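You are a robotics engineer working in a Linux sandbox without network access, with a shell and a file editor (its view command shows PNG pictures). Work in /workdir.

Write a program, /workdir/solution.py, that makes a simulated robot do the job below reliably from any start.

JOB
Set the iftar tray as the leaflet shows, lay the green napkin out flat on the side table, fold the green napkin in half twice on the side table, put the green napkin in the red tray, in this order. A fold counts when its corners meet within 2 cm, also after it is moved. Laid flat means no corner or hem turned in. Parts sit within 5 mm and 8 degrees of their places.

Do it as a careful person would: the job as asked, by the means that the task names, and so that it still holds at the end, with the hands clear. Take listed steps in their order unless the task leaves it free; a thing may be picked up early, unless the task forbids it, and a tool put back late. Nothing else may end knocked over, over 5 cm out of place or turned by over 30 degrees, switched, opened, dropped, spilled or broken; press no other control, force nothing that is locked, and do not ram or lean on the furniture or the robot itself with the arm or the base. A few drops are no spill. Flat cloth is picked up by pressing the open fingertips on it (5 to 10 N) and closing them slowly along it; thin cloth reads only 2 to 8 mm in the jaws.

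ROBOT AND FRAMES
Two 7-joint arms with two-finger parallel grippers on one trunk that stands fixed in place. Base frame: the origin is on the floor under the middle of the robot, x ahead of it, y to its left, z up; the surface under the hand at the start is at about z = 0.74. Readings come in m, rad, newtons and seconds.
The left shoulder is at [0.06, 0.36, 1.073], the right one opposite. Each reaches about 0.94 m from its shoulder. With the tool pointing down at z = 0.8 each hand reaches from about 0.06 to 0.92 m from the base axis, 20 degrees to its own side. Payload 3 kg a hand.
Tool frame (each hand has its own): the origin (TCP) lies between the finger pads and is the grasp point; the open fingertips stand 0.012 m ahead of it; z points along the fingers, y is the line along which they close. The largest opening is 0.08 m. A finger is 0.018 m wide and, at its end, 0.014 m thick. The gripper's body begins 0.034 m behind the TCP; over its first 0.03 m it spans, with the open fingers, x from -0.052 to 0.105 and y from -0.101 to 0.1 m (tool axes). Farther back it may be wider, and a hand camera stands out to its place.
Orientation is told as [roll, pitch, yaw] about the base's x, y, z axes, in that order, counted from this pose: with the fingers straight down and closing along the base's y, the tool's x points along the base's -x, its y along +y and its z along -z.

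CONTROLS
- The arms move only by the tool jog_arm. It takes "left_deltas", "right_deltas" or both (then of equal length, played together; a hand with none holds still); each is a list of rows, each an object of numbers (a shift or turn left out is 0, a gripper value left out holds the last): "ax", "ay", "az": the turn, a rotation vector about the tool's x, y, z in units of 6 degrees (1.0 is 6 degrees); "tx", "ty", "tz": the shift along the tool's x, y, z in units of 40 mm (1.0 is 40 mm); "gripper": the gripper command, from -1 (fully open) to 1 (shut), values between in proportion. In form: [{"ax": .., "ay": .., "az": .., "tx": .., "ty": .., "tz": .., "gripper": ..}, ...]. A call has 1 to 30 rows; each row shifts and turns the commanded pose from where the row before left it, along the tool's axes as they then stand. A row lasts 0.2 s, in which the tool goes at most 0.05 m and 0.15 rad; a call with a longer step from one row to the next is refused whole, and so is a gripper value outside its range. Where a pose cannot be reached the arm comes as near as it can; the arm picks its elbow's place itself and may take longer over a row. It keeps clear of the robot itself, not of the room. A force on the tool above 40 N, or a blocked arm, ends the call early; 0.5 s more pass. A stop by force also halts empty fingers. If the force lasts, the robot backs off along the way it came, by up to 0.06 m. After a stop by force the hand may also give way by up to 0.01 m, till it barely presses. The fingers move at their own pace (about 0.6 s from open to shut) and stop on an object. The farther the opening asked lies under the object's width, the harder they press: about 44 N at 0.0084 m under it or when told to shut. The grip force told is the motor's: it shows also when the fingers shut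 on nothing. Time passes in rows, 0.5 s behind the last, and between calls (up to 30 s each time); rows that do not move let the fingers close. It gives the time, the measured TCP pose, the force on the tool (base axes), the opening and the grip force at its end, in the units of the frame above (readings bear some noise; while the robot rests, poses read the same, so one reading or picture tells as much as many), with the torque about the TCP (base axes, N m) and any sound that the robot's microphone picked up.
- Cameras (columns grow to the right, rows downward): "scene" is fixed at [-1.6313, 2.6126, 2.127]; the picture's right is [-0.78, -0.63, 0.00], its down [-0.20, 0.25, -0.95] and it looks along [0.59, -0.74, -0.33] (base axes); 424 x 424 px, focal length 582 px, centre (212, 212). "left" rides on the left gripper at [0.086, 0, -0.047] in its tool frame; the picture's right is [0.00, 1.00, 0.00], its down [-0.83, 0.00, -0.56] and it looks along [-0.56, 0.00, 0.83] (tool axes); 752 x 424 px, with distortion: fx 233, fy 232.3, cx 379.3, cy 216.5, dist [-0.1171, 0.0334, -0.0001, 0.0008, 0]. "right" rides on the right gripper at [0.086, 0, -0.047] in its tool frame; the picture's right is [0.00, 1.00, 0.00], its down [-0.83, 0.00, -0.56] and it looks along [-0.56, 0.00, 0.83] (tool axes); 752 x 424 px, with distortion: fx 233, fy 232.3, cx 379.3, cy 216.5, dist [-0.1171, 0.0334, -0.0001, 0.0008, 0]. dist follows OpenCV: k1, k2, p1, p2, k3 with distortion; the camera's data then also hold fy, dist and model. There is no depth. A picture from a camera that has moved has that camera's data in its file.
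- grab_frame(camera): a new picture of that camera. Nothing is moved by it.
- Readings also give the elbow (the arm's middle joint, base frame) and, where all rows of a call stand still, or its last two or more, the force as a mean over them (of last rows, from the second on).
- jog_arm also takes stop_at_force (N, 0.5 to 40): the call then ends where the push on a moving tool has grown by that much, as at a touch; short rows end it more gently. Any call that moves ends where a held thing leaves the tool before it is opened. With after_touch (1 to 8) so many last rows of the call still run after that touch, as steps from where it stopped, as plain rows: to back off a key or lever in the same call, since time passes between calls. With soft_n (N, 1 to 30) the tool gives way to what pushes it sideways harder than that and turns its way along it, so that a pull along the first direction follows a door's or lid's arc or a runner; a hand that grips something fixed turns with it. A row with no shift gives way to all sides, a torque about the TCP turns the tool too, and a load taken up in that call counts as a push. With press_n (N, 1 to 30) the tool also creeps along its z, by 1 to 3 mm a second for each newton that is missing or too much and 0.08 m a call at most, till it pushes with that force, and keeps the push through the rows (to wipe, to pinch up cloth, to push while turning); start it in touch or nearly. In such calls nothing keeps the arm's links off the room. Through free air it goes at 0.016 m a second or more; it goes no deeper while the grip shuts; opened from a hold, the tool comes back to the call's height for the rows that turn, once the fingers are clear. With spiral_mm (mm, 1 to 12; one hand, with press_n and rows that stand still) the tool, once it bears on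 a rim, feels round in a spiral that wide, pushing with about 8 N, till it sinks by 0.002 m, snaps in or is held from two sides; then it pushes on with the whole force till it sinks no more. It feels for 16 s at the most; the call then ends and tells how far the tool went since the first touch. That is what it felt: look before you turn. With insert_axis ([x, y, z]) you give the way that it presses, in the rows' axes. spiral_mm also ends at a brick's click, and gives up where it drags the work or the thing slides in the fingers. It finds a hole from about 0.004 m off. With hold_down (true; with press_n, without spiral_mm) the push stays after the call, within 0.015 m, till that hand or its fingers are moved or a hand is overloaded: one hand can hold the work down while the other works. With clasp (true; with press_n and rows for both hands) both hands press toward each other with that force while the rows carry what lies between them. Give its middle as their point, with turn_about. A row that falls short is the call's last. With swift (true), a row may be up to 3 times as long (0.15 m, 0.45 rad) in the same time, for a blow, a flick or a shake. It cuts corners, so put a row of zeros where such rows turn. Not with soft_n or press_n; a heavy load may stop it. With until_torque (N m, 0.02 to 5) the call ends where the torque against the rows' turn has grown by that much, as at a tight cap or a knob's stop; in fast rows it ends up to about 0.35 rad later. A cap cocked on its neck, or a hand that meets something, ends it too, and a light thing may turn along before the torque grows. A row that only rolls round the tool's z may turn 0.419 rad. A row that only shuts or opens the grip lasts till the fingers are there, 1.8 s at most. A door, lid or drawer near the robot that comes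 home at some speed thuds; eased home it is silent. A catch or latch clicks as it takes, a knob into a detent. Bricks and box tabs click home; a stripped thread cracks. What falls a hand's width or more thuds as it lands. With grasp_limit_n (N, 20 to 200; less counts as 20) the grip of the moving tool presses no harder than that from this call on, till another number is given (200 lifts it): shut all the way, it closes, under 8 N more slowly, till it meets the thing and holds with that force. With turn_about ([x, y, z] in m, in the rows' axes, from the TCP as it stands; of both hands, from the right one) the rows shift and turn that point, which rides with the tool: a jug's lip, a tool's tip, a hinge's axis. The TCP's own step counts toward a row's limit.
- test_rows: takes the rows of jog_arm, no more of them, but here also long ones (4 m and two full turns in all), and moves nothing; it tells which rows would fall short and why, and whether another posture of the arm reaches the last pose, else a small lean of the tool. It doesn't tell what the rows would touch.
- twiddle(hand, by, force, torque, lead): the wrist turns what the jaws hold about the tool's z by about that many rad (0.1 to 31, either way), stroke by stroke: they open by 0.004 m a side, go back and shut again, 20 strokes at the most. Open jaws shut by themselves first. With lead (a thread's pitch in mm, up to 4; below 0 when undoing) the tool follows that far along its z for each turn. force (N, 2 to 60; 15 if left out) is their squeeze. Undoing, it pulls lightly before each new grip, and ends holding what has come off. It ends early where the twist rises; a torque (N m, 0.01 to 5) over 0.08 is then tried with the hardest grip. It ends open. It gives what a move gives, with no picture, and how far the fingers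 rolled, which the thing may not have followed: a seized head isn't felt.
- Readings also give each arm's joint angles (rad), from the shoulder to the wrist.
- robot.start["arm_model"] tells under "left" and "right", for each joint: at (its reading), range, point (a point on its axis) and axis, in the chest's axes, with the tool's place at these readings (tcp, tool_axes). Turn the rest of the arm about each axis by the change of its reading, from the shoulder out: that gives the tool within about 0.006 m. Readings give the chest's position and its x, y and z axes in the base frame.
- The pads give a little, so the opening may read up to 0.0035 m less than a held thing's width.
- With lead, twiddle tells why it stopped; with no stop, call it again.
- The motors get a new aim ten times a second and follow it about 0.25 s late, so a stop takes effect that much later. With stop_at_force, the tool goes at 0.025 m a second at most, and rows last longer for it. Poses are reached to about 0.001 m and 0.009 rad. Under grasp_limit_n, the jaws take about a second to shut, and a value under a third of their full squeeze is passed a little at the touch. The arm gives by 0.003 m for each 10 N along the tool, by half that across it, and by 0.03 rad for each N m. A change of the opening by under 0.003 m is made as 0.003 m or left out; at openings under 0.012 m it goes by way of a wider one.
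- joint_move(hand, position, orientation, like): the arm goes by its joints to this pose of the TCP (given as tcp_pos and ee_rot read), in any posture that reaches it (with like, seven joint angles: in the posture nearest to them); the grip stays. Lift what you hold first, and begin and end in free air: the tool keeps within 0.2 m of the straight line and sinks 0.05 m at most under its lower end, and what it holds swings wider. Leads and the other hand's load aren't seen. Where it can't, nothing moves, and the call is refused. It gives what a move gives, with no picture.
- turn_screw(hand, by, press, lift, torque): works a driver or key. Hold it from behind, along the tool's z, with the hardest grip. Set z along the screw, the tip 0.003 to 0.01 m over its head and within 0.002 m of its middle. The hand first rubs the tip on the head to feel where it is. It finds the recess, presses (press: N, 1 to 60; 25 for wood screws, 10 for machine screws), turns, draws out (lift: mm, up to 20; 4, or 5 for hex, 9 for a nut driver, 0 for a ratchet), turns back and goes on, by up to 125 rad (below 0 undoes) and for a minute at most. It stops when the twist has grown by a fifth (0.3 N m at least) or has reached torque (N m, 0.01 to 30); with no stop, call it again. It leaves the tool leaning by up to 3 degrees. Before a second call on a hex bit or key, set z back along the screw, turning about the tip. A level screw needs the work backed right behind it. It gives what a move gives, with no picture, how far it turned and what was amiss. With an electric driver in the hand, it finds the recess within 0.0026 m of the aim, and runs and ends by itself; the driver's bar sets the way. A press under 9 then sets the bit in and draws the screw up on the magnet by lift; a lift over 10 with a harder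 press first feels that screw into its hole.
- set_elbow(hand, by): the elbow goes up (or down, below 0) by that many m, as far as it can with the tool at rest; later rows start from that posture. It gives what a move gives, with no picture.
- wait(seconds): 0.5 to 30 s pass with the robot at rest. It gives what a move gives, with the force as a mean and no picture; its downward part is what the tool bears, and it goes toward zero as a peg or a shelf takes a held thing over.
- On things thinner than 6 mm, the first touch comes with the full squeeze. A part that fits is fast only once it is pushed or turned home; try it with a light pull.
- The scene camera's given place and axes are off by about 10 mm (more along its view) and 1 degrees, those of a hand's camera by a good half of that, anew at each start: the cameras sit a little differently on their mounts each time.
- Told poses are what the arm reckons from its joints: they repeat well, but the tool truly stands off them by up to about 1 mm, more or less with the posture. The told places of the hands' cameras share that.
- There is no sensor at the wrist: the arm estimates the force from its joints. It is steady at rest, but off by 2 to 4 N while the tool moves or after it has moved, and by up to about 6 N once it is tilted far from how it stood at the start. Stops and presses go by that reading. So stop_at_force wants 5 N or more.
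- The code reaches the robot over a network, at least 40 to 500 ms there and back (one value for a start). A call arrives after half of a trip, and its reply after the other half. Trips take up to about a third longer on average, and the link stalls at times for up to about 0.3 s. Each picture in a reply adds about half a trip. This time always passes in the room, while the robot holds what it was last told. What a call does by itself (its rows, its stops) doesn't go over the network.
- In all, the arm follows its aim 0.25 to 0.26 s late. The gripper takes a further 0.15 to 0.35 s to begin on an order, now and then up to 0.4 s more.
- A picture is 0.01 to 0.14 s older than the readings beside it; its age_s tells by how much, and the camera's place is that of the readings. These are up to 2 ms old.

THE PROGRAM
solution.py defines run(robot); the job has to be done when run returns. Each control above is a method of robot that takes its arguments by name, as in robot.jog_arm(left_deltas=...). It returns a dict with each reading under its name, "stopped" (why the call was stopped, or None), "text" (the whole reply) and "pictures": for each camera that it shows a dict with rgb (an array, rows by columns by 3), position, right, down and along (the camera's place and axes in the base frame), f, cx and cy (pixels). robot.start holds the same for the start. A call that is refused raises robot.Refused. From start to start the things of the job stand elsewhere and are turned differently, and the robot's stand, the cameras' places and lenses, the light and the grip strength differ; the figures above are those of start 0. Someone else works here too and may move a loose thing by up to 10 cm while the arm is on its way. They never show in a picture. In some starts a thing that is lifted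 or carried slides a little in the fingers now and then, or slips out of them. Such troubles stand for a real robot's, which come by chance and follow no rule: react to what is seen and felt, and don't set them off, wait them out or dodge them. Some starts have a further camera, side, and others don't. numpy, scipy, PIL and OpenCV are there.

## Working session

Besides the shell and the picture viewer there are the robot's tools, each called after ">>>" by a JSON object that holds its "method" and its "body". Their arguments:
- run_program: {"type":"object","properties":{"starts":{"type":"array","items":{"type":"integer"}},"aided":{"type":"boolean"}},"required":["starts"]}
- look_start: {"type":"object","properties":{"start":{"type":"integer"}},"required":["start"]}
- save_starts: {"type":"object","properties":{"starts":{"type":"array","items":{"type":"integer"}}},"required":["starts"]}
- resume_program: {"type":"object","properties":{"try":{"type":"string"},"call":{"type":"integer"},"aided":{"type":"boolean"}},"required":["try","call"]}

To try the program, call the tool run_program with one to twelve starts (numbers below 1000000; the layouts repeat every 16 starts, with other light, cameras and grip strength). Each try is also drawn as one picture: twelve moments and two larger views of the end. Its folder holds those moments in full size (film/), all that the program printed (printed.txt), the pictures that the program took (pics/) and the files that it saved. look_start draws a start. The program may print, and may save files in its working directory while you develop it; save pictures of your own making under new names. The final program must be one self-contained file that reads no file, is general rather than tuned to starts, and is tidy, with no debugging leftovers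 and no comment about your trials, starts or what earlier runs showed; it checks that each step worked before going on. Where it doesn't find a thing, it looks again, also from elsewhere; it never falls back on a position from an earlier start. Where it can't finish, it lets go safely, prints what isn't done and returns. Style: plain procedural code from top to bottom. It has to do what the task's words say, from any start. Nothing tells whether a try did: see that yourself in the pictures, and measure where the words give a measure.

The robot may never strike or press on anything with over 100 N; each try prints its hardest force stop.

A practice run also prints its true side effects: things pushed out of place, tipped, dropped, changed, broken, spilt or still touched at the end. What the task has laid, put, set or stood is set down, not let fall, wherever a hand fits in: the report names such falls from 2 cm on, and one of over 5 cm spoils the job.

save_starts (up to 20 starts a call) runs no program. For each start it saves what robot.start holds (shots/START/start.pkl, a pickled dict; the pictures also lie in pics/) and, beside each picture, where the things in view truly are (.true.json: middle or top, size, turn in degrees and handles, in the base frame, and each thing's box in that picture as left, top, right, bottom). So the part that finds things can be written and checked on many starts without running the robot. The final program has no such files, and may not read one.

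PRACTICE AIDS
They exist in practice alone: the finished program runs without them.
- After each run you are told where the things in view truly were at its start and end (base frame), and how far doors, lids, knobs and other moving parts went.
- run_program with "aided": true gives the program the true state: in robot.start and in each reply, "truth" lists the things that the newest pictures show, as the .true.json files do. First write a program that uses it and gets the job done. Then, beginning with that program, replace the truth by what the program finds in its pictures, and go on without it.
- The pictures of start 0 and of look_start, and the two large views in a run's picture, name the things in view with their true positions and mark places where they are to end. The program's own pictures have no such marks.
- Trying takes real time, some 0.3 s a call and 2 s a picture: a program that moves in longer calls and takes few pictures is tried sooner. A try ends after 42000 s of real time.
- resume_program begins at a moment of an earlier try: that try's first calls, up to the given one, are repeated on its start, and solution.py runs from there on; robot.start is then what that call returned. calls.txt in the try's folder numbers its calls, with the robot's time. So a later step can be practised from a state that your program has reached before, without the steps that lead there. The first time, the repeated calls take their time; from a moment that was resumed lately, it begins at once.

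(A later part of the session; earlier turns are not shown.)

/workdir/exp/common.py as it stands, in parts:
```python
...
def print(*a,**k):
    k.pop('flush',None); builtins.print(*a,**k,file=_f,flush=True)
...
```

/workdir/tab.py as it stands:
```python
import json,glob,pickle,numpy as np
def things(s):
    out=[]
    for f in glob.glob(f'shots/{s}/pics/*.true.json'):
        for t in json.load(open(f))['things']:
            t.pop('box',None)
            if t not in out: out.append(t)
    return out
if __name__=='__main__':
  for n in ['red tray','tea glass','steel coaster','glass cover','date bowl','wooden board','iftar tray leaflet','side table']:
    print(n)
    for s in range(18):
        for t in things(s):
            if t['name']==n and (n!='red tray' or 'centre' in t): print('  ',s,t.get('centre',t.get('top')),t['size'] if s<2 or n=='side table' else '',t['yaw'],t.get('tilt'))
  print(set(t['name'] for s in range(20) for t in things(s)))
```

```bash
cd /workdir && cat src/j_cloth.py
```

```text
# ---------------------------------------------------------------- handling cloth

PINCH_GAP = 0.04
PINCH_Z = TABLE_Z + TIP + 0.005
TOWARD_ROBOT = direction(180)
LEFTWARD = direction(90)
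# Stances of a pair of hands: the yaw against their way and the pitch, of the left and of the right one.
FACING = ((90, -25), (-90, -20))
ALIKE = ((-90, 0), (-90, 0))
# Ways of drawing hanging cloth down onto the table: distance still to go, height, and the hands' roll.
FLAT_LAY = ((0.29, 0.32, 20), (0.25, 0.28, 20), (0.12, 0.13, 20), (0.03, 0.045, 20), (0.0, 0.03, 20))
HALF_LAY = ((0.23, 0.18, 25), (0.22, 0.15, 25), (0.18, 0.138, 25), (0.145, 0.128, 25), (0.1, 0.11, 25),
            (0.055, 0.08, 20), (0.02, 0.045, 12), (0.0, 0.028, 5))


def holds_cloth(hand):
    return 0.0011 < gap(hand) < 0.012


def shut_on_cloth(hand):
    jog({hand: [{"gripper": grip_value(0.022)}, {"gripper": 1.0}, {}]}, grasp_limit_n=200)
    return holds_cloth(hand)


def pinch(poses):
    """Press the open fingertips on the cloth, close them along it and lift a little."""
    for hand, (place, axes) in poses.items():
        travel(hand, (place + 0.05 * UP, axes), 0.86, PINCH_GAP)
    follow({hand: [(place + rise * UP, axes) for rise in (0.012, 0.005, 0.0)] for hand, (place, axes) in poses.items()}, step=0.015)
    closing = [{"gripper": grip_value(opening)} for opening in (0.033, 0.026, 0.019, 0.012, 0.0)]
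    jog({hand: [{}] * 4 + closing + [{}] for hand in poses}, press_n=7, grasp_limit_n=200)
    follow({hand: [(place + 0.02 * UP, axes)] for hand, (place, axes) in poses.items()}, step=0.007)
    require(all(holds_cloth(hand) for hand in poses), "the pinch took no cloth")


def rolled(axes, way, roll):
    """The axes with the wrist leaned along way."""
    return turn(np.cross(UP, at(way, 0)), roll) @ axes


def pair(middle, way, span, z, stance, roll=0.0):
    """Poses of both hands, span apart on a line across way."""
    return {hand: (at(middle - side * left_of(way) * span / 2, z), rolled(attitude(heading(way) + yaw, pitch), way, roll))
            for hand, side, (yaw, pitch) in zip(HANDS, (1, -1), stance)}


def laying(end, span, stance, profile):
    """The steps of both hands along a profile, with less roll where an upright hand's wrist would have to bend back too far."""
    steps = []
    for back, height, most in profile:
        for roll in np.linspace(most, 0, 11):
            poses = pair(end - back * TOWARD_ROBOT, TOWARD_ROBOT, span, TABLE_Z + height, stance, roll)
            if stance == FACING or all(wrist_of(hand, *poses[hand])[2] > -17 for hand in HANDS):
                break
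        steps.append(poses)
    return steps


def free_around(points):
    """How far these places on the table keep from its edges, the tray and the leaflet."""
    front, left = S["table"]
    beyond = np.vstack([np.abs(within(S["tray"], points)) - TRAY_HALF, np.abs(within(S["leaflet"], points) - [0, 0.1]) - [0.215, 0.1]])
    apart = np.linalg.norm(np.maximum(beyond, 0), axis=1) + np.minimum(beyond.max(1), 0)
    return min(points[:, 0].min() - front, left - points[:, 1].max(), apart.min())


def best_end(width, span, stance, profile):
    """Where beside the tray a lay of cloth of this width should end, to leave cloth and arms the most room."""
    swept = np.array(list(itertools.product(np.linspace(0, profile[0][0] + 0.01, 7), np.linspace(-width / 2, width / 2, 7))))

    def room(end):
        steps = laying(end, span, stance, (profile[0], profile[-1])) + [pair(end + [0.05, 0], TOWARD_ROBOT, 0.24, PINCH_Z, ALIKE)]
        reach = min(reach_margin(hand, *poses[hand]) for poses in steps for hand in HANDS)
        return min(free_around(end + swept), reach + 0.015, 0.04) + 0.1 * reach - 0.05 * end[1]

    def passes_tray(end):
        low = np.linspace(profile[-1], np.add(profile[-1], (0.18, 0, 0)), 7)
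        return all(clearance(*poses["right"], PINCH_GAP) > 0.012 for poses in laying(end, span + 0.04, stance, low))

    ends = sorted(plan_grid([0.25, S["tray"][1] + 0.2], [0.46, S["tray"][1] + 0.46], 0.0125).reshape(-1, 2), key=room, reverse=True)
    return next(filter(passes_tray, ends), ends[0])


def flat_end():
    return best_end(0.32, 0.267, FACING, FLAT_LAY)


def let_go(hand, opening, shift):
    """Open the fingers a little, draw them off the cloth by shift, and rise."""
    set_fingers(hand, opening)
    place, axes = pose(hand)
    follow({hand: [(place + at(shift, 0.03), axes), (place + at(shift, 0.05), axes), in_reach(hand, at(place, 0.96), axes)]}, step=0.025)


# ---------------------------------------------------------------- spreading the napkin

HANGING = np.array([0.5, 0.18])       # where both hands can work on the napkin in the air
HANGING_Z = 1.36


def grips_on(napkin):
    """Poses in which the right hand can pinch the napkin near a corner, with both fingertips well on the cloth."""
    for corner, diagonal in corners_of(napkin):
        for (along, inward), side in itertools.product(((0.06, 0.03), (0.06, 0.06), (0.09, 0.03), (0.09, 0.06)), (1, -1)):
            hem, across = direction(diagonal - 45 * side), direction(diagonal + 45 * side)
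            xy = corner + (along - 0.003) * hem + (inward - 0.003) * across
            tips = xy + np.outer([-0.027, 0.027], hem)
            if min(depth_in(napkin, tip) for tip in tips) > 0.014 and free_around(tips) > 0.025:
                poses = ((at(xy, PINCH_Z), attitude(heading(across) + more, pitch)) for pitch in (0, -12, 12, -22, 22) for more in (0, 180))
                yield from itertools.islice((p for p in poses if reach_margin("right", *p) > 0.005 and clearance(*p, PINCH_GAP) > 0.008), 1)


def lift_napkin(napkin, skip):
    """Pinch the napkin with the right hand and hold it high."""
    grips = list(itertools.islice(grips_on(napkin), 6))
    require(grips, "there is no room to pinch the napkin")
    place, axes = grips[skip % len(grips)]
    park("left")
    pinch({"right": (place, axes)})
    clear = place[:2] + 0.4 * (napkin["middle"] - place[:2])
    follow({"right": [in_reach("right", at(clear, 0.95), axes), in_reach("right", at(clear, 1.15), attitude(60, -30)),
                      (at(HANGING, 1.28), attitude(60, -45)), (at(HANGING, 1.55), attitude(60, -70))]})
    require(holds_cloth("right"), "the napkin slipped out")


def fingers_up(twist, pitch=-160):
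    return axes_of([twist, *angles_of("left", attitude(-110, pitch))[1:]])


def take_lowest_corner():
    """Take the hanging napkin's lowest corner with the left hand, and let it hang from that."""
    beside, below = at(HANGING + [0.06, 0.2], 1.2), at(HANGING + [0.05, 0.045], 1.165)
    follow({"left": [(beside + [-0.05, 0.1, 0], attitude(-110, -50)), (beside, attitude(-110, -100))]}, opening=MAX_GAP)
    views = [look("left")]
    for twist in (-170, -110, -50, 10):
        move("left", below + 0.07 * at(unit(fingers_up(twist)[:2, 0]), 0), fingers_up(twist))
        views.append(look("left"))
    found = lowest_tip(views, pose("right")[0] + [0.02, 0.02, 0])
    require(found and found[0][2] < 1.3, "no corner of the napkin hangs free")
    tip, way, plane = found
    twist = min(range(-140, 40, 3), key=lambda a: abs(fingers_up(a)[:2, 1] @ direction(plane)))
    follow({"left": [(tip - 0.045 * UP, fingers_up(twist)), (tip + 0.02 * way, fingers_up(twist))]}, step=0.03)
    require(shut_on_cloth("left"), "the left hand missed the corner")
    level = pose("right")[1]
    follow({"left": [(at(HANGING + [0, 0.12], 1.27), fingers_up(twist, -90)), (at(HANGING + [0, 0.12], 1.33), attitude(RELEASE))],
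            "right": [(at(HANGING - [0, 0.06], 1.43), level), (at(HANGING - [0, 0.13], 1.33), level)]}, step=0.03)
    set_fingers("right", MAX_GAP)
    follow({"right": [(at(HANGING - [0, 0.3], 1.33), level), (at(HANGING + [0.03, -0.25], 1.1), attitude(100, -60)), WATCHING]})


RELEASE = 10
WATCHING = at(HANGING + [0.03, -0.2], 1.12), attitude(100, -65)


def turn_and_watch(yaws):
    """Turn the hanging napkin before the right camera. Gives the views as if the camera had gone round it."""
    views = []
    for yaw in yaws:
        follow({"left": [(at(HANGING, HANGING_Z), attitude(yaw))] * (3 if views else 10)})
        view = look("right")
        clear_pixels(view)
        back = turn(UP, -angles_of("left", pose("left")[1])[0])
        views.append(dict(view, tool=(back @ (view["tool"][0] - pose("left")[0]), back @ view["tool"][1])))
    return views


def take_side_corner():
    """Take a corner next to the one that the left hand holds with the right hand."""
    for _ in range(2):
        worth, corner, wing = wing_in(turn_and_watch(range(-205, 71, 25)))
        if worth < 0.8:
            continue
        curl = -np.sign(left_of(wing) @ corner[:2])
        twist = curl * (180 - heading(wing)) % 360
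        if not 10 < twist < 160:
            continue
        yaw = -80 + curl * (twist - 10)
        follow({"left": [(at(HANGING, HANGING_Z), attitude(yaw))] * 8})
        place = pose("left")[0] + turn(UP, yaw) @ (corner + 0.015 * wing - 0.016 * unit(corner))
        axes = attitude(100, -100)
        move("right", place - 0.08 * at(direction(100), 0), axes, opening=0.05)
        move("right", place, axes, step=0.02)
        if shut_on_cloth("right"):
            return
        follow({"right": [(place - 0.08 * at(direction(100), 0), axes), WATCHING]}, opening=MAX_GAP)
    require(False, "no side corner of the napkin could be taken")


def lay_flat():
    """Stretch the hem between the two hands, and draw the napkin down onto the table behind it."""
    (top, axes), low = pose("left"), pose("right")[0]
    span, yaw = np.linalg.norm(top - low), angles_of("left", axes)[0]
    steps, end = [], flat_end()
    for part in np.linspace(0, 1, 7)[1:]:
        middle = (1 - part) * (top + low) / 2 + part * np.array([0.54, end[1], 1.14])
        half = unit((1 - part) * unit(top - low) + [0, part, 0]) * span / 2
        steps.append({"left": (middle + half, axes_of([yaw + part * (-90 - yaw), -25 * part, 0])),
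                      "right": (middle - half, attitude(100 - 10 * part, -100 + 80 * part))})
    follow(by_hand(steps))
    require(all(holds_cloth(hand) for hand in HANDS), "a corner slipped out")
    follow(by_hand(laying(end, span, FACING, FLAT_LAY)), step=0.023)
    jog({hand: [{"gripper": grip_value(0.06)}] for hand in HANDS})
    follow(by_hand(laying(end, span + 0.05, FACING, ((-0.015, 0.06, 20), (-0.015, 0.08, 20), (0.05, 0.14, 0), (0.05, 0.24, 0)))), step=0.03)


def trail_down(hand):
    """Lay the napkin that hangs from this hand on the table, its lowest corner trailing, and let it go."""
    axes = attitude(-60 if hand == "left" else 60)
    way = direction(200)
    end = flat_end() - [0, 0.04]
    if pose(hand)[0][2] > 0.95:
        profile = ((0.3, 1.17), (0.3, 1.12), (0.16, 0.92), (0.04, 0.79), (0.0, 0.768))
        follow({hand: [in_reach(hand, at(end - back * way, z), axes) for back, z in profile]}, step=0.04)
    else:
        move(hand, at(pose(hand)[0], 0.775), step=0.025)
    let_go(hand, 0.06, 0.015 * way)


def spread(napkin, skip):
    lift_napkin(napkin, skip)
    take_lowest_corner()
    take_side_corner()
    lay_flat()


# ---------------------------------------------------------------- folding the napkin, and putting it in the tray

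def fold_line(napkin, ends, way):
    """Middle, way and span for a pair of hands on the napkin's middle line, the left hand near ends[0]."""
    left, right = (halfway(napkin, xy, way) for xy in ends)
    return (left + right) / 2, left_of(unit(left - right)), np.linalg.norm(left - right)


def fold_once(napkin):
    """Pinch the middle line, lift it till both halves hang together, and lay them down."""
    edge, way, width = edge_toward(napkin, TOWARD_ROBOT)
    middle, way, span = fold_line(napkin, edge - way * width / 2 + np.outer([-0.12, 0.12], left_of(way)), way)
    end = best_end(0.31, span, ALIKE, HALF_LAY)
    pinch(pair(middle, way, span, PINCH_Z, ALIKE))
    follow(by_hand([pair(middle, way, span, 0.92, ALIKE, 10)] + laying(end, span, ALIKE, HALF_LAY)), step=0.023)
    require(all(holds_cloth(hand) for hand in HANDS), "the fold slipped out")


CARRY = [0, 0.053, 0.08, 0.045, 0.0]


def fold_again():
    """Carry the left hand's end of the folded edge in an arc over the napkin, to where the right hand let go of the other."""
    middle, radius = (pose("left")[0] + pose("right")[0]) / 2, np.linalg.norm(pose("left")[0] - pose("right")[0]) / 2
    let_go("right", 0.02, 0.004 * TOWARD_ROBOT)
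    park("right")
    path = []
    for angle in range(10, 181, 10):
        rise = np.interp(angle, [0, 30, 80, 140, 180], CARRY)
        path.append((middle + at(np.sqrt(radius ** 2 - rise ** 2) * direction(90 - angle), rise), attitude(90 - angle)))
    follow({"left": path}, step=0.02)
    let_go("left", 0.02, 0.004 * TOWARD_ROBOT)


OVERHANG = 0.03


def slide_over_edge(napkin):
    """Press the fingertips on the folded napkin and slide it till the crease of its second fold juts over the table's edge."""
    edge, outward, width = edge_toward(napkin, LEFTWARD)
    start = edge - outward * width / 2
    goal = np.array([np.clip(start[0], 0.45, 0.55), S["table"][1] + OVERHANG - width / 2])
    path = [(at(start + part * (goal - start), PINCH_Z), attitude(-45 + part * (90 - heading(outward)))) for part in np.linspace(0, 1, 16)]
    travel("left", (path[0][0] + 0.05 * UP, path[0][1]), 0.86, PINCH_GAP)
    move("left", *path[0], step=0.015)
    require(not jog({"left": [{}] * 5 + [row_between(a, b) for a, b in zip(path, path[1:])]}, press_n=7), "the napkin did not slide")
    let_go("left", PINCH_GAP, (0, 0))


def take_crease():
    """Raise the jutting crease on one finger, take all its layers by their faces, and lift the napkin till it hangs."""
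    x = pose("left")[0][0]

    def beside(out, z, roll=75):
        return np.array([x, S["table"][1] + out, z]), rolled(attitude(0), LEFTWARD, roll)

    follow({"left": [beside(0.06, 0.85)]}, opening=0.07)
    follow({"left": [beside(0.06, 0.733), beside(0.009, 0.733), beside(0.011, 0.772)]}, step=0.015)
    jog({"left": [{"gripper": grip_value(opening)} for opening in (0.055, 0.04)]})
    require(shut_on_cloth("left"), "the fingers missed the crease")
    follow({"left": [beside(0.0, 0.82, 50), beside(-0.04, 0.87, 20), beside(-0.08, 0.92, 0)]}, step=0.024)


def draw_into_tray():
    """Draw the hanging napkin along the table, which keeps its layers together, and over the rim into the tray's free end."""
    way = min((direction(S["tray"][2] + more) for more in (0, 90, 180)), key=lambda w: w[1])
    middle, start = placed(S["tray"], FREE_END - [0, 0.003]), pose("left")[0][:2]
    places = [at(start + part * (middle - 0.2 * way - start), z) for part, z in ((0.15, 0.885), (0.35, 0.868), (0.55, 0.85), (0.75, 0.82), (1, 0.805))]
    places += [at(middle + along * way, z) for along, z in ((-0.08, 0.805), (-0.03, 0.785), (0.03, 0.775), (0.048, 0.774))]
    follow({"left": [in_reach("left", place, rolled(attitude(heading(way) + 90), way, 15)) for place in places]}, step=0.02)
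    let_go("left", 0.02, 0.012 * way)


def free_the_hands():
    """After a step on the napkin broke off: put down what is held, and take both hands away."""
    holding = [hand for hand in HANDS if holds_cloth(hand)]
    if len(holding) == 2 and pose("left")[0][2] < 0.95:
        attempt(follow, {hand: [(at(pose(hand)[0], 0.78), pose(hand)[1])] for hand in HANDS}, step=0.025)
        holding = []
    empty = [hand for hand in HANDS if hand not in holding[:1]]
    for hand in empty:
        if pose(hand)[0][2] < 0.765:
            attempt(move, hand, at(pose(hand)[0], 0.77), step=0.015)
        set_fingers(hand, 0.05)
    attempt(follow, {hand: [(pose(hand)[0] - 0.06 * pose(hand)[1][:, 2], pose(hand)[1])] for hand in empty})
    for hand in empty:
        attempt(park, hand)
    for hand in holding[:1]:
        attempt(trail_down, hand)


def see_to_napkin(done):
    """Look at the napkin and do what comes next with it, till it lies folded in the tray."""
    middle, heaps = flat_end() + [0.13, -0.05], 0
    for _ in range(16):
        try:
            park("right")
            park("left")
            napkin = see_napkin("left", middle)
            middle = napkin["middle"]
            if "flat" in done and lies_as(napkin, 0.156, 0.156, 0.016):
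                done.add("folded")
                if (np.abs(within(S["tray"], napkin["outline"])) < TRAY_HALF).all():
                    done.add("in tray")
                    return
                draw_into_tray(napkin)
            elif lies_as(napkin, NAPKIN + 0.002, NAPKIN + 0.002, 0.012):
                done.add("flat")
                fold_once(napkin)
                fold_again()
            else:
                done.discard("folded")
                heaps += 1
                spread(napkin, heaps - 1)
        except (RuntimeError, S["robot"].Refused) as trouble:
            print(f"With the napkin: {trouble}.")
            free_the_hands()
```

```bash
cd /workdir && grep -v "\[pic" runs/083_start2/log.txt | cut -c1-260 | head -70
```

```text
room 48 [  0.4899  -0.2845 101.566 ] (np.float64(0.267), np.float64(0.3039795881977302)) -0.9260204118022698 [(0.26600000000000007, 0.30350000000000005)] [([0.491, -0.283, 0.748], 102.0)]
survey cove 0.44 [ 0.607 -0.503  0.767] e[ 1 -1  1] 0/0 | bowl 0.63 [ 0.462 -0.509  0.762] e[1 1 0] 2/0 | coas 0.54 [ 0.52  -0.589  0.756] e[-1 -1 -2] 3/0 | date 0.52 [ 0.315 -0.601  0.748] e[ 0  2 -1] 1/180 y-1 | date 0.51 [ 0.361 -0.478  0.759] e[0 1 0] 0/0 
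   fit take 1 coas 0.57 [ 0.52  -0.587  0.758] e[-1  1  0] 1/0
   fit take 5 coas 0.53 [ 0.521 -0.588  0.756] e[ 0  0 -2] 2/0
   fingers call 67 t 95.0 335 None [ 0.5209 -0.5883  0.7641] [-0.2 -0.8 -2.2] F [ 0.1  0.1 -0.2] gap 0.059 26.4
   fit bring_to_seat 1 coas 0.32 [ 0.386 -0.25   0.794] e[ 2  3 -4] 2/3
   fingers call 77 t 107.8 415 None [ 0.3844 -0.2558  0.7624] [60.   0.8  0.8] F [ 1.   0.7 -0.5] gap 0.075 0.1
   fit look_after 2 coas 0.54 [ 0.383 -0.256  0.75 ] e[-1 -1 -2] 2/0
SET 1 call 84
TRUE coas [-2.4  2.8] z0.752 t0
   fit take 1 glas 0.51 [ 0.643 -0.66   0.783] e[ 0 -1 -1] 1/0
   fit take 5 glas 0.43 [ 0.641 -0.661  0.784] e[-2 -2  0] 1/0
   fingers call 91 t 128.3 494 None [ 0.6405 -0.6611  0.8163] [15.   0.3 -0.6] F [-0.1  0.5 -0.1] gap 0.0571 25.8
   fit bring_to_seat 1 glas 0.35 [ 0.387 -0.252  0.834] e[ 2  1 -3] 1/1
   fit check_seat 1 coas 0.48 [ 0.383 -0.255  0.752] e[-1  0  0] 0/0
   fingers call 101 t 141.9 577 None [ 0.3808 -0.2579  0.8272] [60.  -1.1 -0.6] F [ 0.7  0.7 -0.7] gap 0.0731 0.1
   fit look_after 2 glas 0.43 [ 0.381 -0.257  0.792] e[-1  1  0] 3/0
SET 1 call 108
TRUE coas [-3.9  5.2] z0.752 t0 | glas [-4.9  5.4] z0.792 t0
   fit take 1 glas 0.49 [ 0.38  -0.258  0.792] e[-2  0  0] 0/0
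   fit take 4 glas 0.45 [ 0.38  -0.258  0.792] e[-2  0  0] 2/0
   fingers call 115 t 160.7 653 None [ 0.3789 -0.2577  0.8246] [59.8  0.  -1.6] F [0.5 0.1 0. ] gap 0.0571 26.0
   fit bring_to_seat 1 glas 0.37 [ 0.385 -0.251  0.834] e[ 2  3 -3] 1/1
   fit check_seat 1 coas 0.49 [ 0.379 -0.257  0.752] e[-1  0  0] 0/0
    ! 124 jog_arm stopped in row 7 (right hand): the force on the tool changed by as much as was asked; the commanded pose now lies on the row's line, as far along as the tool got
set_next_part broke off: the glass met something on its way down.
    ! 130 jog_arm stopped in row 12 (right hand): the force on the tool changed by as much as was asked; the commanded pose now lies on the row's line, as far along as the tool got
   fingers call 131 t 179.0 739 None [ 0.3801 -0.257   0.8249] [60.1  0.1 -1.7] F [0.2 0.6 0.5] gap 0.0731 0.0
survey cove 0.44 [ 0.607 -0.504  0.768] e[ 1 -2  2] 1/0 | bowl 0.63 [ 0.462 -0.51   0.762] e[1 0 0] 2/0 | date 0.54 [ 0.361 -0.479  0.758] e[ 0  0 -1] 0/0 y1 | date 0.52 [ 0.314 -0.602  0.747] e[-1  1 -2] 0/180 y-1 | date 0.50 [ 0.439 -0.611  0.758] e[-1 -1 -1
   fit take 1 glas 0.23 [ 0.536 -0.505  0.777] e[ 155 -249  -15] 87/0 y-79
   fit take 5 glas 0.19 [ 0.536 -0.505  0.778] e[ 155 -249  -14] 87/0 y-79
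   fingers call 154 t 212.1 819 None [ 0.5357 -0.5057  0.7835] [ 1.9  0.2 -0.1] F [1.3 0.8 0.1] gap 0.0 20.2
set_next_part broke off: the glass is not in the fingers.
survey cove 0.44 [ 0.607 -0.504  0.767] e[ 1 -2  1] 1/0 | bowl 0.62 [ 0.462 -0.509  0.762] e[1 1 0] 3/0 | date 0.53 [ 0.314 -0.601  0.747] e[-1  2 -2] 1/180 y-0 | date 0.52 [ 0.361 -0.478  0.758] e[ 0  1 -1] 1/0 y0 | date 0.48 [ 0.439 -0.61   0.757] e[-1  0 -2
   fit take 1 glas 0.16 [ 0.392 -0.385  0.773] e[  11 -129  -19] 88/0 y-68
   fit take 5 glas 0.12 [ 0.387 -0.393  0.77 ] e[   6 -137  -22] 85/0 y-70
   fingers call 177 t 246.8 929 None [ 0.3865 -0.3931  0.7749] [10.7 -0.2  0.1] F [-0.3  0.5  0.6] gap 0.0 20.0
set_next_part broke off: the glass is not in the fingers.
TRUE coas [-3.5  7.2] z0.752 t0 | glas [-2.7  6. ] z0.792 t0
```

```bash
cd /workdir && for s in 0 4 6 7 10 11 14; do echo "== $s"; grep -v "\[pic" runs/083_start$s/log.txt | grep -v "^survey" | cut -c1-200 | head -16 | sed 's/np.float64//g'; done
```

```text
== 0
room 43 [  0.5541  -0.2506 -85.8003] ((0.317), (0.3538917349583047)) -0.8761082650416953 [(0.316, 0.35350000000000004)] [([0.552, -0.247, 0.748], -87.0)]
   fit take 1 coas 0.51 [ 0.554 -0.553  0.758] e[-1 -1  0] 2/0
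   fit take 5 coas 0.41 [ 0.555 -0.553  0.757] e[ 0 -1 -1] 2/0
   fingers call 62 t 75.6 299 None [ 0.555  -0.5527  0.7653] [ 0.2 -1.4 -1.2] F [-0.1  0.4  1.3] gap 0.0589 26.2
   fit bring_to_seat 1 coas 0.31 [ 0.653 -0.294  0.797] e[ 0  0 -1] 1/2
   fingers call 72 t 86.1 364 None [ 0.6536 -0.295   0.7596] [59.9  0.1 -0.8] F [ 0.9 -1.5  1.4] gap 0.0749 0.1
   fit look_after 2 coas 0.51 [ 0.654 -0.296  0.751] e[ 1 -2 -1] 1/0
SET 1 call 79
TRUE coas [0.2 2.4] z0.752 t0
   fit take 1 glas 0.30 [ 0.762 -0.508  0.767] e[ 0 -3  1] 87/87 y1
   fit take 5 glas 0.21 [ 0.762 -0.508  0.767] e[ 0 -3  1] 87/87 y1
   fingers call 86 t 103.2 435 None [ 0.7622 -0.5072  0.7727] [ 2.  -0.1 -0. ] F [ 1.  -0.9  1.2] gap 0.0534 21.9
   fingers call 95 t 113.4 499 None [ 0.5246 -0.2529  0.7759] [47.8  0.2 -0.1] F [-0.3 -0.3  0.8] gap 0.0694 0.1
   fit look_after 2 glas 0.36 [ 0.523 -0.252  0.771] e[ 1 -2  0] 86/87 y2
SET 1 call 102
TRUE coas [0.2 2.4] z0.752 t0
== 4
room 47 [  0.4248  -0.2197 -96.8069] ((0.216), (0.3607147577239501)) -0.8692852422760499 [(0.21600000000000003, 0.35350000000000004)] [([0.424, -0.219, 0.748], -97.0)]
   fit take 1 coas 0.49 [ 0.377 -0.582  0.757] e[ 1  0 -1] 2/0
   fit take 5 coas 0.50 [ 0.377 -0.582  0.758] e[1 0 0] 2/0
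   fingers call 66 t 90.9 324 None [ 0.377  -0.5819  0.7656] [-15.3   1.2  -1.3] F [-0.3  0.7 -0.5] gap 0.0585 24.7
   fit bring_to_seat 1 coas 0.34 [ 0.516 -0.28   0.796] e[ 2  4 -1] 1/2
   fingers call 76 t 103.3 415 None [ 0.5131 -0.2845  0.7612] [45.2  0.  -0.7] F [-2.5  1.7  1.5] gap 0.0746 0.0
   fit look_after 2 coas 0.52 [ 0.512 -0.286  0.754] e[0 0 2] 2/0
SET 0 call 83
TRUE coas [ 3.8 -0.5] z0.752 t0
   fit take 1 coas 0.56 [ 0.513 -0.285  0.753] e[1 1 1] 1/0
   fit take 4 coas 0.53 [ 0.513 -0.285  0.753] e[1 1 1] 1/0
   fingers call 90 t 121.1 480 None [ 0.5123 -0.2855  0.7603] [45.1  1.   0.3] F [-0.8  1.3  0.3] gap 0.0585 25.2
   fit bring_to_seat 1 coas 0.33 [ 0.514 -0.281  0.795] e[ 0  2 -1] 1/1
   fingers call 100 t 131.1 538 None [ 0.513  -0.2848  0.7612] [45.1 -0.3 -1.4] F [ 0.6 -0.4  0.4] gap 0.0746 0.1
   fit look_after 2 coas 0.54 [ 0.514 -0.285  0.754] e[1 0 2] 1/0
SET 1 call 107
== 6
room 48 [  0.4904  -0.1268 171.005 ] ((0.215), (0.45402007674120975)) -0.7759799232587903 [(0.21600000000000003, 0.4535)] [([0.49, -0.126, 0.748], 171.0)]
    elbow 63 [0.1672, -0.4751, 1.359] ['set_next_part', 'take', 'come_near', 'follow']
   fit take 1 coas 0.50 [ 0.455 -0.451  0.758] e[0 1 0] 2/0
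   fit take 5 coas 0.49 [ 0.455 -0.451  0.757] e[ 0  1 -1] 2/0
    elbow 66 [0.197, -0.526, 1.318] ['g', 'set_next_part', 'take', 'follow']
   fingers call 67 t 83.4 307 None [ 0.4547 -0.4514  0.7651] [105.1  -0.9  -2.1] F [ 1.2 -0.3 -0.2] gap 0.0592 24.6
   fit bring_to_seat 1 coas 0.39 [ 0.426 -0.212  0.795] e[ 3  2 -2] 3/2
   fingers call 77 t 94.9 382 None [ 0.4225 -0.2152  0.7621] [30.1 -2.   2.7] F [-0.3  0.2 -0.3] gap 0.0749 0.0
   fit look_after 2 coas 0.54 [ 0.422 -0.215  0.753] e[0 1 1] 0/0
SET 1 call 84
TRUE coas [1.1 3.5] z0.752 t0
   fit take 1 glas 0.48 [ 0.549 -0.494  0.795] e[ 0 -1  1] 1/0
   fit take 5 glas 0.44 [ 0.549 -0.494  0.794] e[ 0 -1  0] 1/0
   fingers call 91 t 113.9 462 None [ 0.5491 -0.4932  0.8264] [30.1 -0.6 -1.1] F [ 0.  -1.1  1.2] gap 0.057 25.1
   fit bring_to_seat 1 glas 0.41 [ 0.42  -0.215  0.837] e[-2  0  0] 1/1
   fit check_seat 1 coas 0.46 [ 0.421 -0.215  0.752] e[-1  1  0] 0/0
== 7
room 48 [ 0.41   -0.1168 91.8087] ((0.215), (0.4604083714670721)) -0.7695916285329278 [(0.21600000000000003, 0.4535)] [([0.411, -0.118, 0.748], 91.0)]
    ! 49 test_rows right hand would fall short: row 5, 6, 7, 8, 9, 10 (row 5: joint 2, 4 at its end (1 is at the shoulder); short by 0.018 m and 0.052 rad; another posture of the arm reaches the last 
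    ! 50 test_rows right hand would fall short: row 4, 5, 6, 7, 8, 9 (row 4: joint 4 at its end (1 is at the shoulder); short by 0.017 m and 0.052 rad; another posture of the arm reaches the last pose
    ! 51 test_rows right hand would fall short: row 5, 6, 7 (row 5: joint 2, 4 at its end (1 is at the shoulder); short by 0.02 m and 0.052 rad; another posture of the arm reaches the last pose)
    ! 52 test_rows right hand would fall short: row 5, 6, 7 (row 5: joint 2, 4 at its end (1 is at the shoulder); short by 0.036 m and 0.087 rad; another posture of the arm reaches the last pose)
   fit take 1 coas 0.46 [ 0.45  -0.433  0.756] e[ 0 -2 -2] 2/0
   fit take 5 coas 0.48 [ 0.45  -0.432  0.756] e[ 0 -1 -2] 1/0
   fingers call 71 t 79.3 319 None [ 0.4488 -0.4324  0.7684] [-45.    0.7  -1.4] F [-0.7 -0.2  0.4] gap 0.0583 22.7
   fit bring_to_seat 1 coas 0.42 [ 0.31  -0.065  0.797] e[-4  3 -4] 3/2
   fingers call 81 t 92.3 404 None [ 0.3151 -0.0699  0.7663] [135.3  -1.7  -1.3] F [ 0.  -1.2 -0.6] gap 0.0745 0.0
   fit look_after 2 coas 0.53 [ 0.316 -0.071  0.752] e[ 0 -1  0] 3/0
SET 0 call 88
TRUE coas [-2.3 -1.9] z0.752 t0
   fit take 1 coas 0.51 [ 0.317 -0.071  0.752] e[ 1 -1  0] 3/0
   fit take 4 coas 0.51 [ 0.317 -0.071  0.752] e[ 1 -1  0] 1/0
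   fingers call 95 t 107.1 469 None [ 0.3164 -0.07    0.7596] [60.1 -0.5 -1.1] F [-0.5 -1.4 -1.1] gap 0.0581 23.7
== 10
room 47 [  0.4242  -0.0356 -90.9287] ((0.216), (0.5530926326820823)) -0.6769073673179177 [(0.21600000000000003, 0.5535000000000001)] [([0.423, -0.036, 0.748], -91.0)]
   fit take 1 coas 0.48 [ 0.408 -0.375  0.756] e[ 0  2 -2] 3/0
   fit take 5 coas 0.47 [ 0.408 -0.375  0.756] e[ 0  2 -2] 3/0
   fingers call 66 t 78.7 298 None [ 0.4078 -0.3754  0.7674] [105.3   3.2  -1.4] F [-0.9 -0.1  2. ] gap 0.0582 21.4
   fit bring_to_seat 1 coas 0.31 [ 0.52  -0.091  0.799] e[ 1 -1  0] 2/3
   fingers call 76 t 89.2 359 None [ 0.5174 -0.0882  0.7626] [45.2  2.  -1.8] F [-0.9  0.9  0.8] gap 0.0742 0.1
   fit look_after 2 coas 0.51 [ 0.517 -0.089  0.752] e[0 0 0] 1/0
SET 1 call 83
TRUE coas [-0.6 -1.1] z0.752 t0
   fit take 1 glas 0.31 [ 0.661 -0.382  0.768] e[0 0 2] 86/87 y-5
   fit take 5 glas 0.33 [ 0.662 -0.381  0.766] e[1 1 0] 85/87 y-4
   fingers call 90 t 107.7 432 None [ 0.6623 -0.3805  0.7699] [-5.3  0.1  0. ] F [-0.8  0.5  0.4] gap 0.0536 23.0
   fingers call 99 t 119.3 502 None [ 0.3948 -0.0351  0.7754] [128.9  -0.8  -0.7] F [-1.5  1.3 -0.6] gap 0.0696 0.1
   fit look_after 2 glas 0.36 [ 0.397 -0.036  0.771] e[0 1 0] 86/87 y-5
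SET 1 call 106
TRUE coas [-0.6 -1.1] z0.752 t0
== 11
room 47 [  0.4503  -0.1757 -75.6133] ((0.216), (0.40263302232049303)) -0.827366977679507 [(0.21600000000000003, 0.4035000000000001)] [([0.448, -0.175, 0.748], -76.0)]
   fit take 1 coas 0.51 [ 0.458 -0.521  0.758] e[0 0 0] 1/0
   fit take 5 coas 0.49 [ 0.459 -0.521  0.757] e[ 1  0 -1] 2/0
   fingers call 66 t 76.1 283 None [ 0.4594 -0.5205  0.7692] [-0.1  0.5 -2.3] F [2.4 0.1 1.4] gap 0.0584 21.0
   fit bring_to_seat 1 coas 0.32 [ 0.559 -0.198  0.796] e[ 2  5 -4] 1/2
   fingers call 76 t 85.8 346 None [ 0.5549 -0.2054  0.7667] [60.2  1.1 -0.3] F [ 2.2 -0.2  2.1] gap 0.0742 0.1
   fit look_after 2 coas 0.50 [ 0.554 -0.206  0.753] e[0 0 1] 1/0
SET 0 call 83
TRUE coas [ 3.7 -0.6] z0.752 t0
   fit take 1 coas 0.55 [ 0.554 -0.206  0.752] e[0 0 0] 1/0
   fit take 4 coas 0.53 [ 0.554 -0.206  0.752] e[0 0 0] 1/0
   fingers call 90 t 99.7 404 None [ 0.5546 -0.2063  0.7597] [74.8 -0.5  0.4] F [2.4 0.2 0.8] gap 0.0588 22.9
   fit bring_to_seat 1 coas 0.33 [ 0.557 -0.2    0.795] e[ 0  2 -2] 1/1
   fingers call 100 t 107.8 457 None [ 0.5561 -0.204   0.7611] [60.1 -1.3 -0.4] F [2.  0.  2.3] gap 0.0749 0.1
   fit look_after 2 coas 0.51 [ 0.556 -0.204  0.752] e[0 0 0] 1/0
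SET 1 call 107
== 14
room 48 [ 0.4462 -0.1195 80.5773] ((0.215), (0.45381566983042504)) -0.776184330169575 [(0.21600000000000003, 0.4535)] [([0.447, -0.12, 0.748], 80.0)]
   fit take 1 coas 0.41 [ 0.418 -0.474  0.757] e[ 1  0 -1] 3/0
   fit take 5 coas 0.39 [ 0.418 -0.474  0.757] e[ 1  0 -1] 3/0
   fingers call 67 t 86.7 318 None [ 0.4168 -0.4747  0.7651] [-60.3  -9.3  -7.5] F [-1.   0.9 -0.2] gap 0.0581 24.4
   fit bring_to_seat 1 coas 0.31 [ 0.358 -0.053  0.8  ] e[0 0 0] 2/3
   fingers call 77 t 101.3 432 None [ 0.3612 -0.0529  0.7598] [119.9   9.9   6.4] F [-0.3  0.1  0. ] gap 0.0741 0.1
   fit look_after 2 coas 0.46 [ 0.362 -0.054  0.754] e[ 1 -1  2] 1/0
SET 1 call 84
TRUE coas [-1.   0.3] z0.752 t0
   fit take 1 glas 0.37 [ 0.581 -0.568  0.766] e[ 1  0 -1] 86/87 y-11
   fit take 5 glas 0.28 [ 0.58  -0.568  0.765] e[ 0  0 -2] 85/87 y-11
   fingers call 91 t 120.0 504 None [ 0.5802 -0.5678  0.771 ] [91.6 -0.1 -0.1] F [ 0.  -0.8 -0.3] gap 0.0534 22.9
   fingers call 100 t 131.3 572 None [ 0.4776 -0.1244  0.7767] [136.6   0.6   1.4] F [-2.9  0.3  0.8] gap 0.0694 0.1
   fit look_after 2 glas 0.30 [ 0.471 -0.132  0.771] e[1 1 0] 86/87 y21
SET 1 call 107
TRUE coas [-1.   0.3] z0.752 t0
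```

```bash
cd /workdir; f(){ grep -v "\[pic" runs/083_start$1/log.txt | grep -v "^survey" | sed 's/the force on the tool changed.*//; s/(right hand)//' | cut -c1-170 | sed -n "$2p"; }; echo == 14; f 14 17,40; echo == 11; f 11 17,50; echo == 0; f 0 17,26
```

```text
== 14
   fit take 1 glas 0.30 [ 0.47  -0.134  0.772] e[ 0 -1  1] 86/87 y20
   fit take 4 glas 0.30 [ 0.471 -0.133  0.773] e[1 0 2] 86/87 y20
   fingers call 114 t 152.2 658 None [ 0.4911 -0.1534  0.7749] [-43.8  33.3  34.7] F [-0.7 -0.6 -0.7] gap 0.0566 23.3
   fit bring_to_seat 1 glas 0.28 [ 0.36  -0.045  0.834] e[-2  7 -2] 7/1
   fit check_seat 1 coas 0.40 [ 0.362 -0.053  0.752] e[1 0 0] 0/0
    ! 124 jog_arm stopped in row 7 : 
set_next_part broke off: the glass met something on its way down.
   fingers call 131 t 179.7 808 None [ 0.4916 -0.1526  0.7749] [-43.5  33.3  34.7] F [-0.1 -1.8  0.9] gap 0.0725 0.1
   fit take 1 glas 0.17 [ 0.325 -0.175  0.77 ] e[-144  -41   -1] 86/87 y44
   fit take 5 glas 0.17 [ 0.326 -0.188  0.77 ] e[-143  -54   -1] 87/87 y42
   fingers call 154 t 215.0 903 None [ 0.3256 -0.1886  0.7754] [-12.4   0.1   0.1] F [-0.2 -1.2 -0.5] gap 0.0 31.8
set_next_part broke off: the glass is not in the fingers.
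   fit take 1 glas 0.18 [ 0.325 -0.182  0.771] e[-144  -48    0] 88/87 y43
   fit take 5 glas 0.16 [ 0.325 -0.188  0.77 ] e[-144  -54   -1] 87/87 y44
   fingers call 177 t 249.3 1018 None [ 0.3244 -0.1886  0.7753] [-11.2  -0.1   0.3] F [-1.6  0.7 -1.3] gap 0.0 11.4
set_next_part broke off: the glass is not in the fingers.
TRUE coas [-1.   0.3] z0.752 t0
== 11
TRUE coas [2.3 1.8] z0.752 t0
   fit take 1 glas 0.23 [ 0.667 -0.575  0.766] e[ 3 -2 -1] 86/87 y3
   fit take 5 glas 0.21 [ 0.667 -0.574  0.766] e[ 3 -1 -1] 87/87 y2
   fingers call 114 t 124.6 526 None [ 0.6678 -0.5735  0.7708] [-16.8  -0.   -0.2] F [ 3.1 -0.5  1.6] gap 0.0536 20.3
   fingers call 123 t 136.7 608 None [ 0.4209 -0.1826  0.7757] [148.6   0.    0.3] F [2.9 0.1 0.6] gap 0.0696 0.1
   fit look_after 2 glas 0.25 [ 0.422 -0.184  0.771] e[-1  1  0] 87/87 y-6
SET 1 call 130
TRUE coas [2.3 1.8] z0.752 t0
   fit take 1 glas 0.25 [ 0.42  -0.185  0.773] e[-3  0  2] 88/87 y-7
   fit take 4 glas 0.23 [ 0.421 -0.186  0.773] e[-2 -1  2] 89/87 y-6
   fingers call 137 t 156.5 689 None [ 0.4439 -0.2029  0.7745] [-38.8  29.8  37.7] F [4.9 0.1 1.3] gap 0.0504 20.6
   fit bring_to_seat 1 glas 0.23 [ 0.556 -0.203  0.834] e[-1 -2 -5] 4/175
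   fit check_seat 1 coas 0.46 [ 0.556 -0.204  0.752] e[0 0 0] 0/0
    ! 146 jog_arm stopped in row 8 : 
set_next_part broke off: the glass met something on its way down.
   fingers call 153 t 179.8 786 None [ 0.4446 -0.2041  0.7742] [-38.2  29.5  37.8] F [ 2.6 -1.3  1. ] gap 0.0658 0.1
   fit take 1 glas 0.34 [ 0.423 -0.181  0.772] e[-1  0  1] 87/87 y-3
   fit take 5 glas 0.34 [ 0.423 -0.182  0.771] e[-1 -1  0] 87/87 y-3
   fingers call 176 t 209.4 872 None [ 0.4008 -0.1645  0.7727] [143.7 -28.2 -38.7] F [ 2.4 -0.3  1.9] gap 0.057 20.6
    elbow 181 [0.241, -0.5691, 1.2473] ['set_next_part', 'bring_to_seat', 'come_near', 'follow']
   fit bring_to_seat 1 glas 0.31 [ 0.556 -0.204  0.837] e[0 1 0] 1/1
   fit check_seat 1 coas 0.40 [ 0.555 -0.204  0.752] e[ 0 -1  0] 0/0
   fingers call 186 t 222.5 944 None [ 0.5558 -0.2048  0.8212] [ 68.2  35.8 -14.7] F [4.9 2.5 3.4] gap 0.0731 0.0
    elbow 188 [0.2139, -0.5921, 1.2429] ['bring_to_seat', 'set_down', 'move', 'follow']
   fit look_after 2 glas 0.34 [ 0.556 -0.205  0.792] e[ 1 -1  0] 1/0
SET 2 call 193
TRUE coas [2.  0.8] z0.752 t0 | glas [2.  0.8] z0.792 t0
   fit take 1 cove 0.48 [ 0.54  -0.416  0.767] e[0 0 1] 1/0
   fit take 5 cove 0.45 [ 0.54  -0.416  0.767] e[0 0 1] 1/0
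   fingers call 200 t 239.5 1006 None [ 0.5399 -0.4157  0.781 ] [45.  -0.2 -0.8] F [1.5 0.1 0.7] gap 0.015 22.8
   fit bring_to_seat 1 cove 0.30 [ 0.554 -0.204  0.891] e[0 1 0] 1/0
   fit check_seat 1 glas 0.35 [ 0.555 -0.204  0.792] e[0 0 0] 0/0
   fingers call 210 t 249.1 1058 None [ 0.5558 -0.2054  0.8607] [60.1  1.7 -0.5] F [2.7 0.9 1.3] gap 0.0311 0.1
   fit look_after 2 cove 0.48 [ 0.555 -0.205  0.846] e[0 0 0] 1/0
== 0
   fit take 1 glas 0.35 [ 0.525 -0.252  0.772] e[ 3 -2  1] 86/87 y3
   fit take 4 glas 0.33 [ 0.523 -0.251  0.771] e[ 1 -1  0] 86/87 y1
   fingers call 109 t 129.4 565 None [ 0.5424 -0.2307  0.7723] [ 47.6 -35.   32.5] F [-0.5  0.  -3.1] gap 0.0569 21.3
   fit bring_to_seat 1 glas 0.32 [ 0.654 -0.296  0.837] e[ 1 -2  0] 1/1
   fit check_seat 1 coas 0.44 [ 0.655 -0.298  0.752] e[ 2 -4  0] 0/0
    elbow 117 [0.2751, -0.486, 1.284] ['bring_to_seat', 'set_down', 'move', 'follow']
    elbow 119 [0.2873, -0.4961, 1.2648] ['bring_to_seat', 'set_down', 'g', 'set_fingers']
   fingers call 119 t 141.1 644 None [ 0.6557 -0.2996  0.8205] [ 46.9  29.2 -26.1] F [ 1.   0.7 -0.1] gap 0.0725 0.1
   fit look_after 2 glas 0.31 [ 0.656 -0.297  0.791] e[ 2 -2 -1] 1/0
SET 2 call 126
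```

```bash
cd /workdir && f(){ grep -v "\[pic" runs/083_start$1/log.txt | grep -v "^survey" | sed 's/the force on the tool changed.*//; s/(right hand)//' | cut -c1-170 | sed -n "$2p"; }; echo == 1; f 1 2,24; echo == 8; f 8 2,12; echo == 9; f 9 2,12; grep -n "pic" runs/083_start8/log.txt | sed -n 14,18p; python3 -c "
from tab import *
for s in (1,8,9):
    T=things(s)
    for t in (T.values() if isinstance(T,dict) else T):
        if isinstance(t,dict) and t.get('name') in('steel coaster',) or 'board' in str(t.get('name')): print(s,{k:v for k,v in t.items() if k!='box'})
" 2>&1 | head
```

```text
== 1
    elbow 60 [0.247, -0.4701, 1.3171] ['set_next_part', 'take', 'come_near', 'follow']
   fit take 1 coas 0.48 [ 0.524 -0.605  0.753] e[ 1  1 -2] 16/15
   fit take 5 coas 0.51 [ 0.523 -0.605  0.754] e[ 0  1 -1] 16/15
    ! 63 jog_arm stopped in row 11 : 
set_next_part broke off: a move was stopped (stopped in row 11 : 
    elbow 82 [0.2278, -0.4991, 1.3158] ['set_next_part', 'take', 'come_near', 'follow']
   fit take 1 coas 0.11 [ 0.536 -0.63   0.756] e[100  11   8] 29/0
set_next_part broke off: the coaster is no longer where it was seen.
   fit take 1 coas 0.44 [ 0.436 -0.643  0.745] e[ 0 -2 -3] 1/0
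   fit take 5 coas 0.45 [ 0.435 -0.643  0.745] e[-1 -2 -3] 1/0
    elbow 105 [0.2178, -0.5111, 1.3161] ['g', 'set_next_part', 'take', 'follow']
   fingers call 106 t 123.1 485 None [ 0.4351 -0.6432  0.7529] [-75.    0.8  -0.4] F [-0.5 -1.4 -2.2] gap 0.0585 27.1
   fit bring_to_seat 1 coas 0.32 [ 0.616 -0.313  0.8  ] e[-1  0  0] 2/1
   fingers call 116 t 135.0 565 None [ 0.6187 -0.3121  0.7573] [44.6 -1.3 -0.6] F [ 1.  -1.9  0.4] gap 0.0745 0.0
   fit look_after 2 coas 0.52 [ 0.617 -0.313  0.752] e[ 0 -1  0] 1/0
SET 1 call 123
TRUE coas [1.2 2.5] z0.752 t0
   fit take 1 glas 0.49 [ 0.671 -0.586  0.794] e[ 1 -2  0] 1/0
   fit take 5 glas 0.44 [ 0.672 -0.584  0.793] e[ 2  0 -1] 1/0
   fingers call 130 t 151.7 639 None [ 0.6715 -0.5842  0.8255] [30.1  0.2 -1.3] F [ 0.9 -0.4 -1.3] gap 0.0568 26.0
   fit bring_to_seat 1 glas 0.38 [ 0.616 -0.314  0.837] e[ 1 -1 -1] 2/2
   fit check_seat 1 coas 0.47 [ 0.618 -0.313  0.752] e[ 1 -1  0] 0/0
   fingers call 140 t 161.7 701 None [ 0.6189 -0.3115  0.8241] [44.6 -1.  -0.6] F [ 1.5  0.7 -1.3] gap 0.0725 0.1
== 8
    elbow 63 [0.246, -0.4991, 1.303] ['set_next_part', 'take', 'come_near', 'follow']
   fit take 1 coas 0.43 [ 0.548 -0.603  0.755] e[-1 -1 -1] 19/16
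   fit take 5 coas 0.46 [ 0.549 -0.602  0.754] e[ 0  0 -2] 19/16
    ! 66 jog_arm stopped in row 10 : 
set_next_part broke off: a move was stopped (stopped in row 10 : 
    elbow 85 [0.2209, -0.5388, 1.2941] ['set_next_part', 'take', 'come_near', 'follow']
   fit take 1 coas 0.42 [ 0.55  -0.601  0.754] e[ 1  1 -2] 18/16
   fit take 5 coas 0.46 [ 0.549 -0.602  0.754] e[ 0  0 -2] 18/16
    ! 88 jog_arm stopped in row 10 : 
set_next_part broke off: a move was stopped (stopped in row 10 : 
    elbow 107 [0.188, -0.581, 1.2761] ['set_next_part', 'take', 'come_near', 'follow']
== 9
   fit take 1 coas 0.45 [ 0.438 -0.306  0.752] e[ 1  0 -3] 15/15
   fit take 5 coas 0.48 [ 0.437 -0.306  0.754] e[ 0  0 -1] 17/15
    ! 65 jog_arm stopped in row 10 : 
set_next_part broke off: a move was stopped (stopped in row 10 : 
   fit take 1 coas 0.45 [ 0.438 -0.306  0.754] e[ 1  0 -1] 17/15
   fit take 5 coas 0.48 [ 0.437 -0.306  0.754] e[ 0  0 -1] 17/15
    ! 87 jog_arm stopped in row 10 : 
set_next_part broke off: a move was stopped (stopped in row 10 : 
   fit take 1 coas 0.45 [ 0.436 -0.307  0.754] e[-1 -1 -1] 15/15
   fit take 5 coas 0.48 [ 0.437 -0.306  0.754] e[ 0  0 -1] 15/15
    ! 109 jog_arm stopped in row 11 : 
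15:  [pic 13 right call 60 t 69.9 attempt/set_next_part/loose_parts/survey/look_at]
18:  [pic 14 right call 64 t 81.4 attempt/set_next_part/take]
23:  [pic 15 right call 74 t 94.5 attempt/set_next_part/loose_parts/survey/look_at]
24:  [pic 16 right call 78 t 97.7 attempt/set_next_part/loose_parts/survey/look_at]
25:  [pic 17 right call 82 t 100.6 attempt/set_next_part/loose_parts/survey/look_at]
1 {'name': 'steel coaster', 'centre': [0.523, -0.606, 0.755], 'size': [0.06, 0.058, 0.016], 'yaw': 19.0, 'tilt': 15, 'foot_top_z': [0.738, 0.773]}
1 {'name': 'wooden board', 'centre': [0.53, -0.51, 0.745], 'size': [0.17, 0.3, 0.01], 'yaw': -90.0, 'tilt': 0, 'foot_top_z': [0.74, 0.75]}
8 {'name': 'steel coaster', 'centre': [0.549, -0.602, 0.756], 'size': [0.06, 0.058, 0.016], 'yaw': 141.0, 'tilt': 16, 'foot_top_z': [0.737, 0.775]}
8 {'name': 'wooden board', 'centre': [0.526, -0.51, 0.745], 'size': [0.17, 0.3, 0.01], 'yaw': -88.0, 'tilt': 0, 'foot_top_z': [0.74, 0.75]}
9 {'name': 'steel coaster', 'centre': [0.437, -0.306, 0.755], 'size': [0.06, 0.058, 0.016], 'yaw': 102.0, 'tilt': 15, 'foot_top_z': [0.738, 0.772]}
9 {'name': 'wooden board', 'centre': [0.43, -0.21, 0.745], 'size': [0.17, 0.3, 0.01], 'yaw': -90.0, 'tilt': 0, 'foot_top_z': [0.74, 0.75]}
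```

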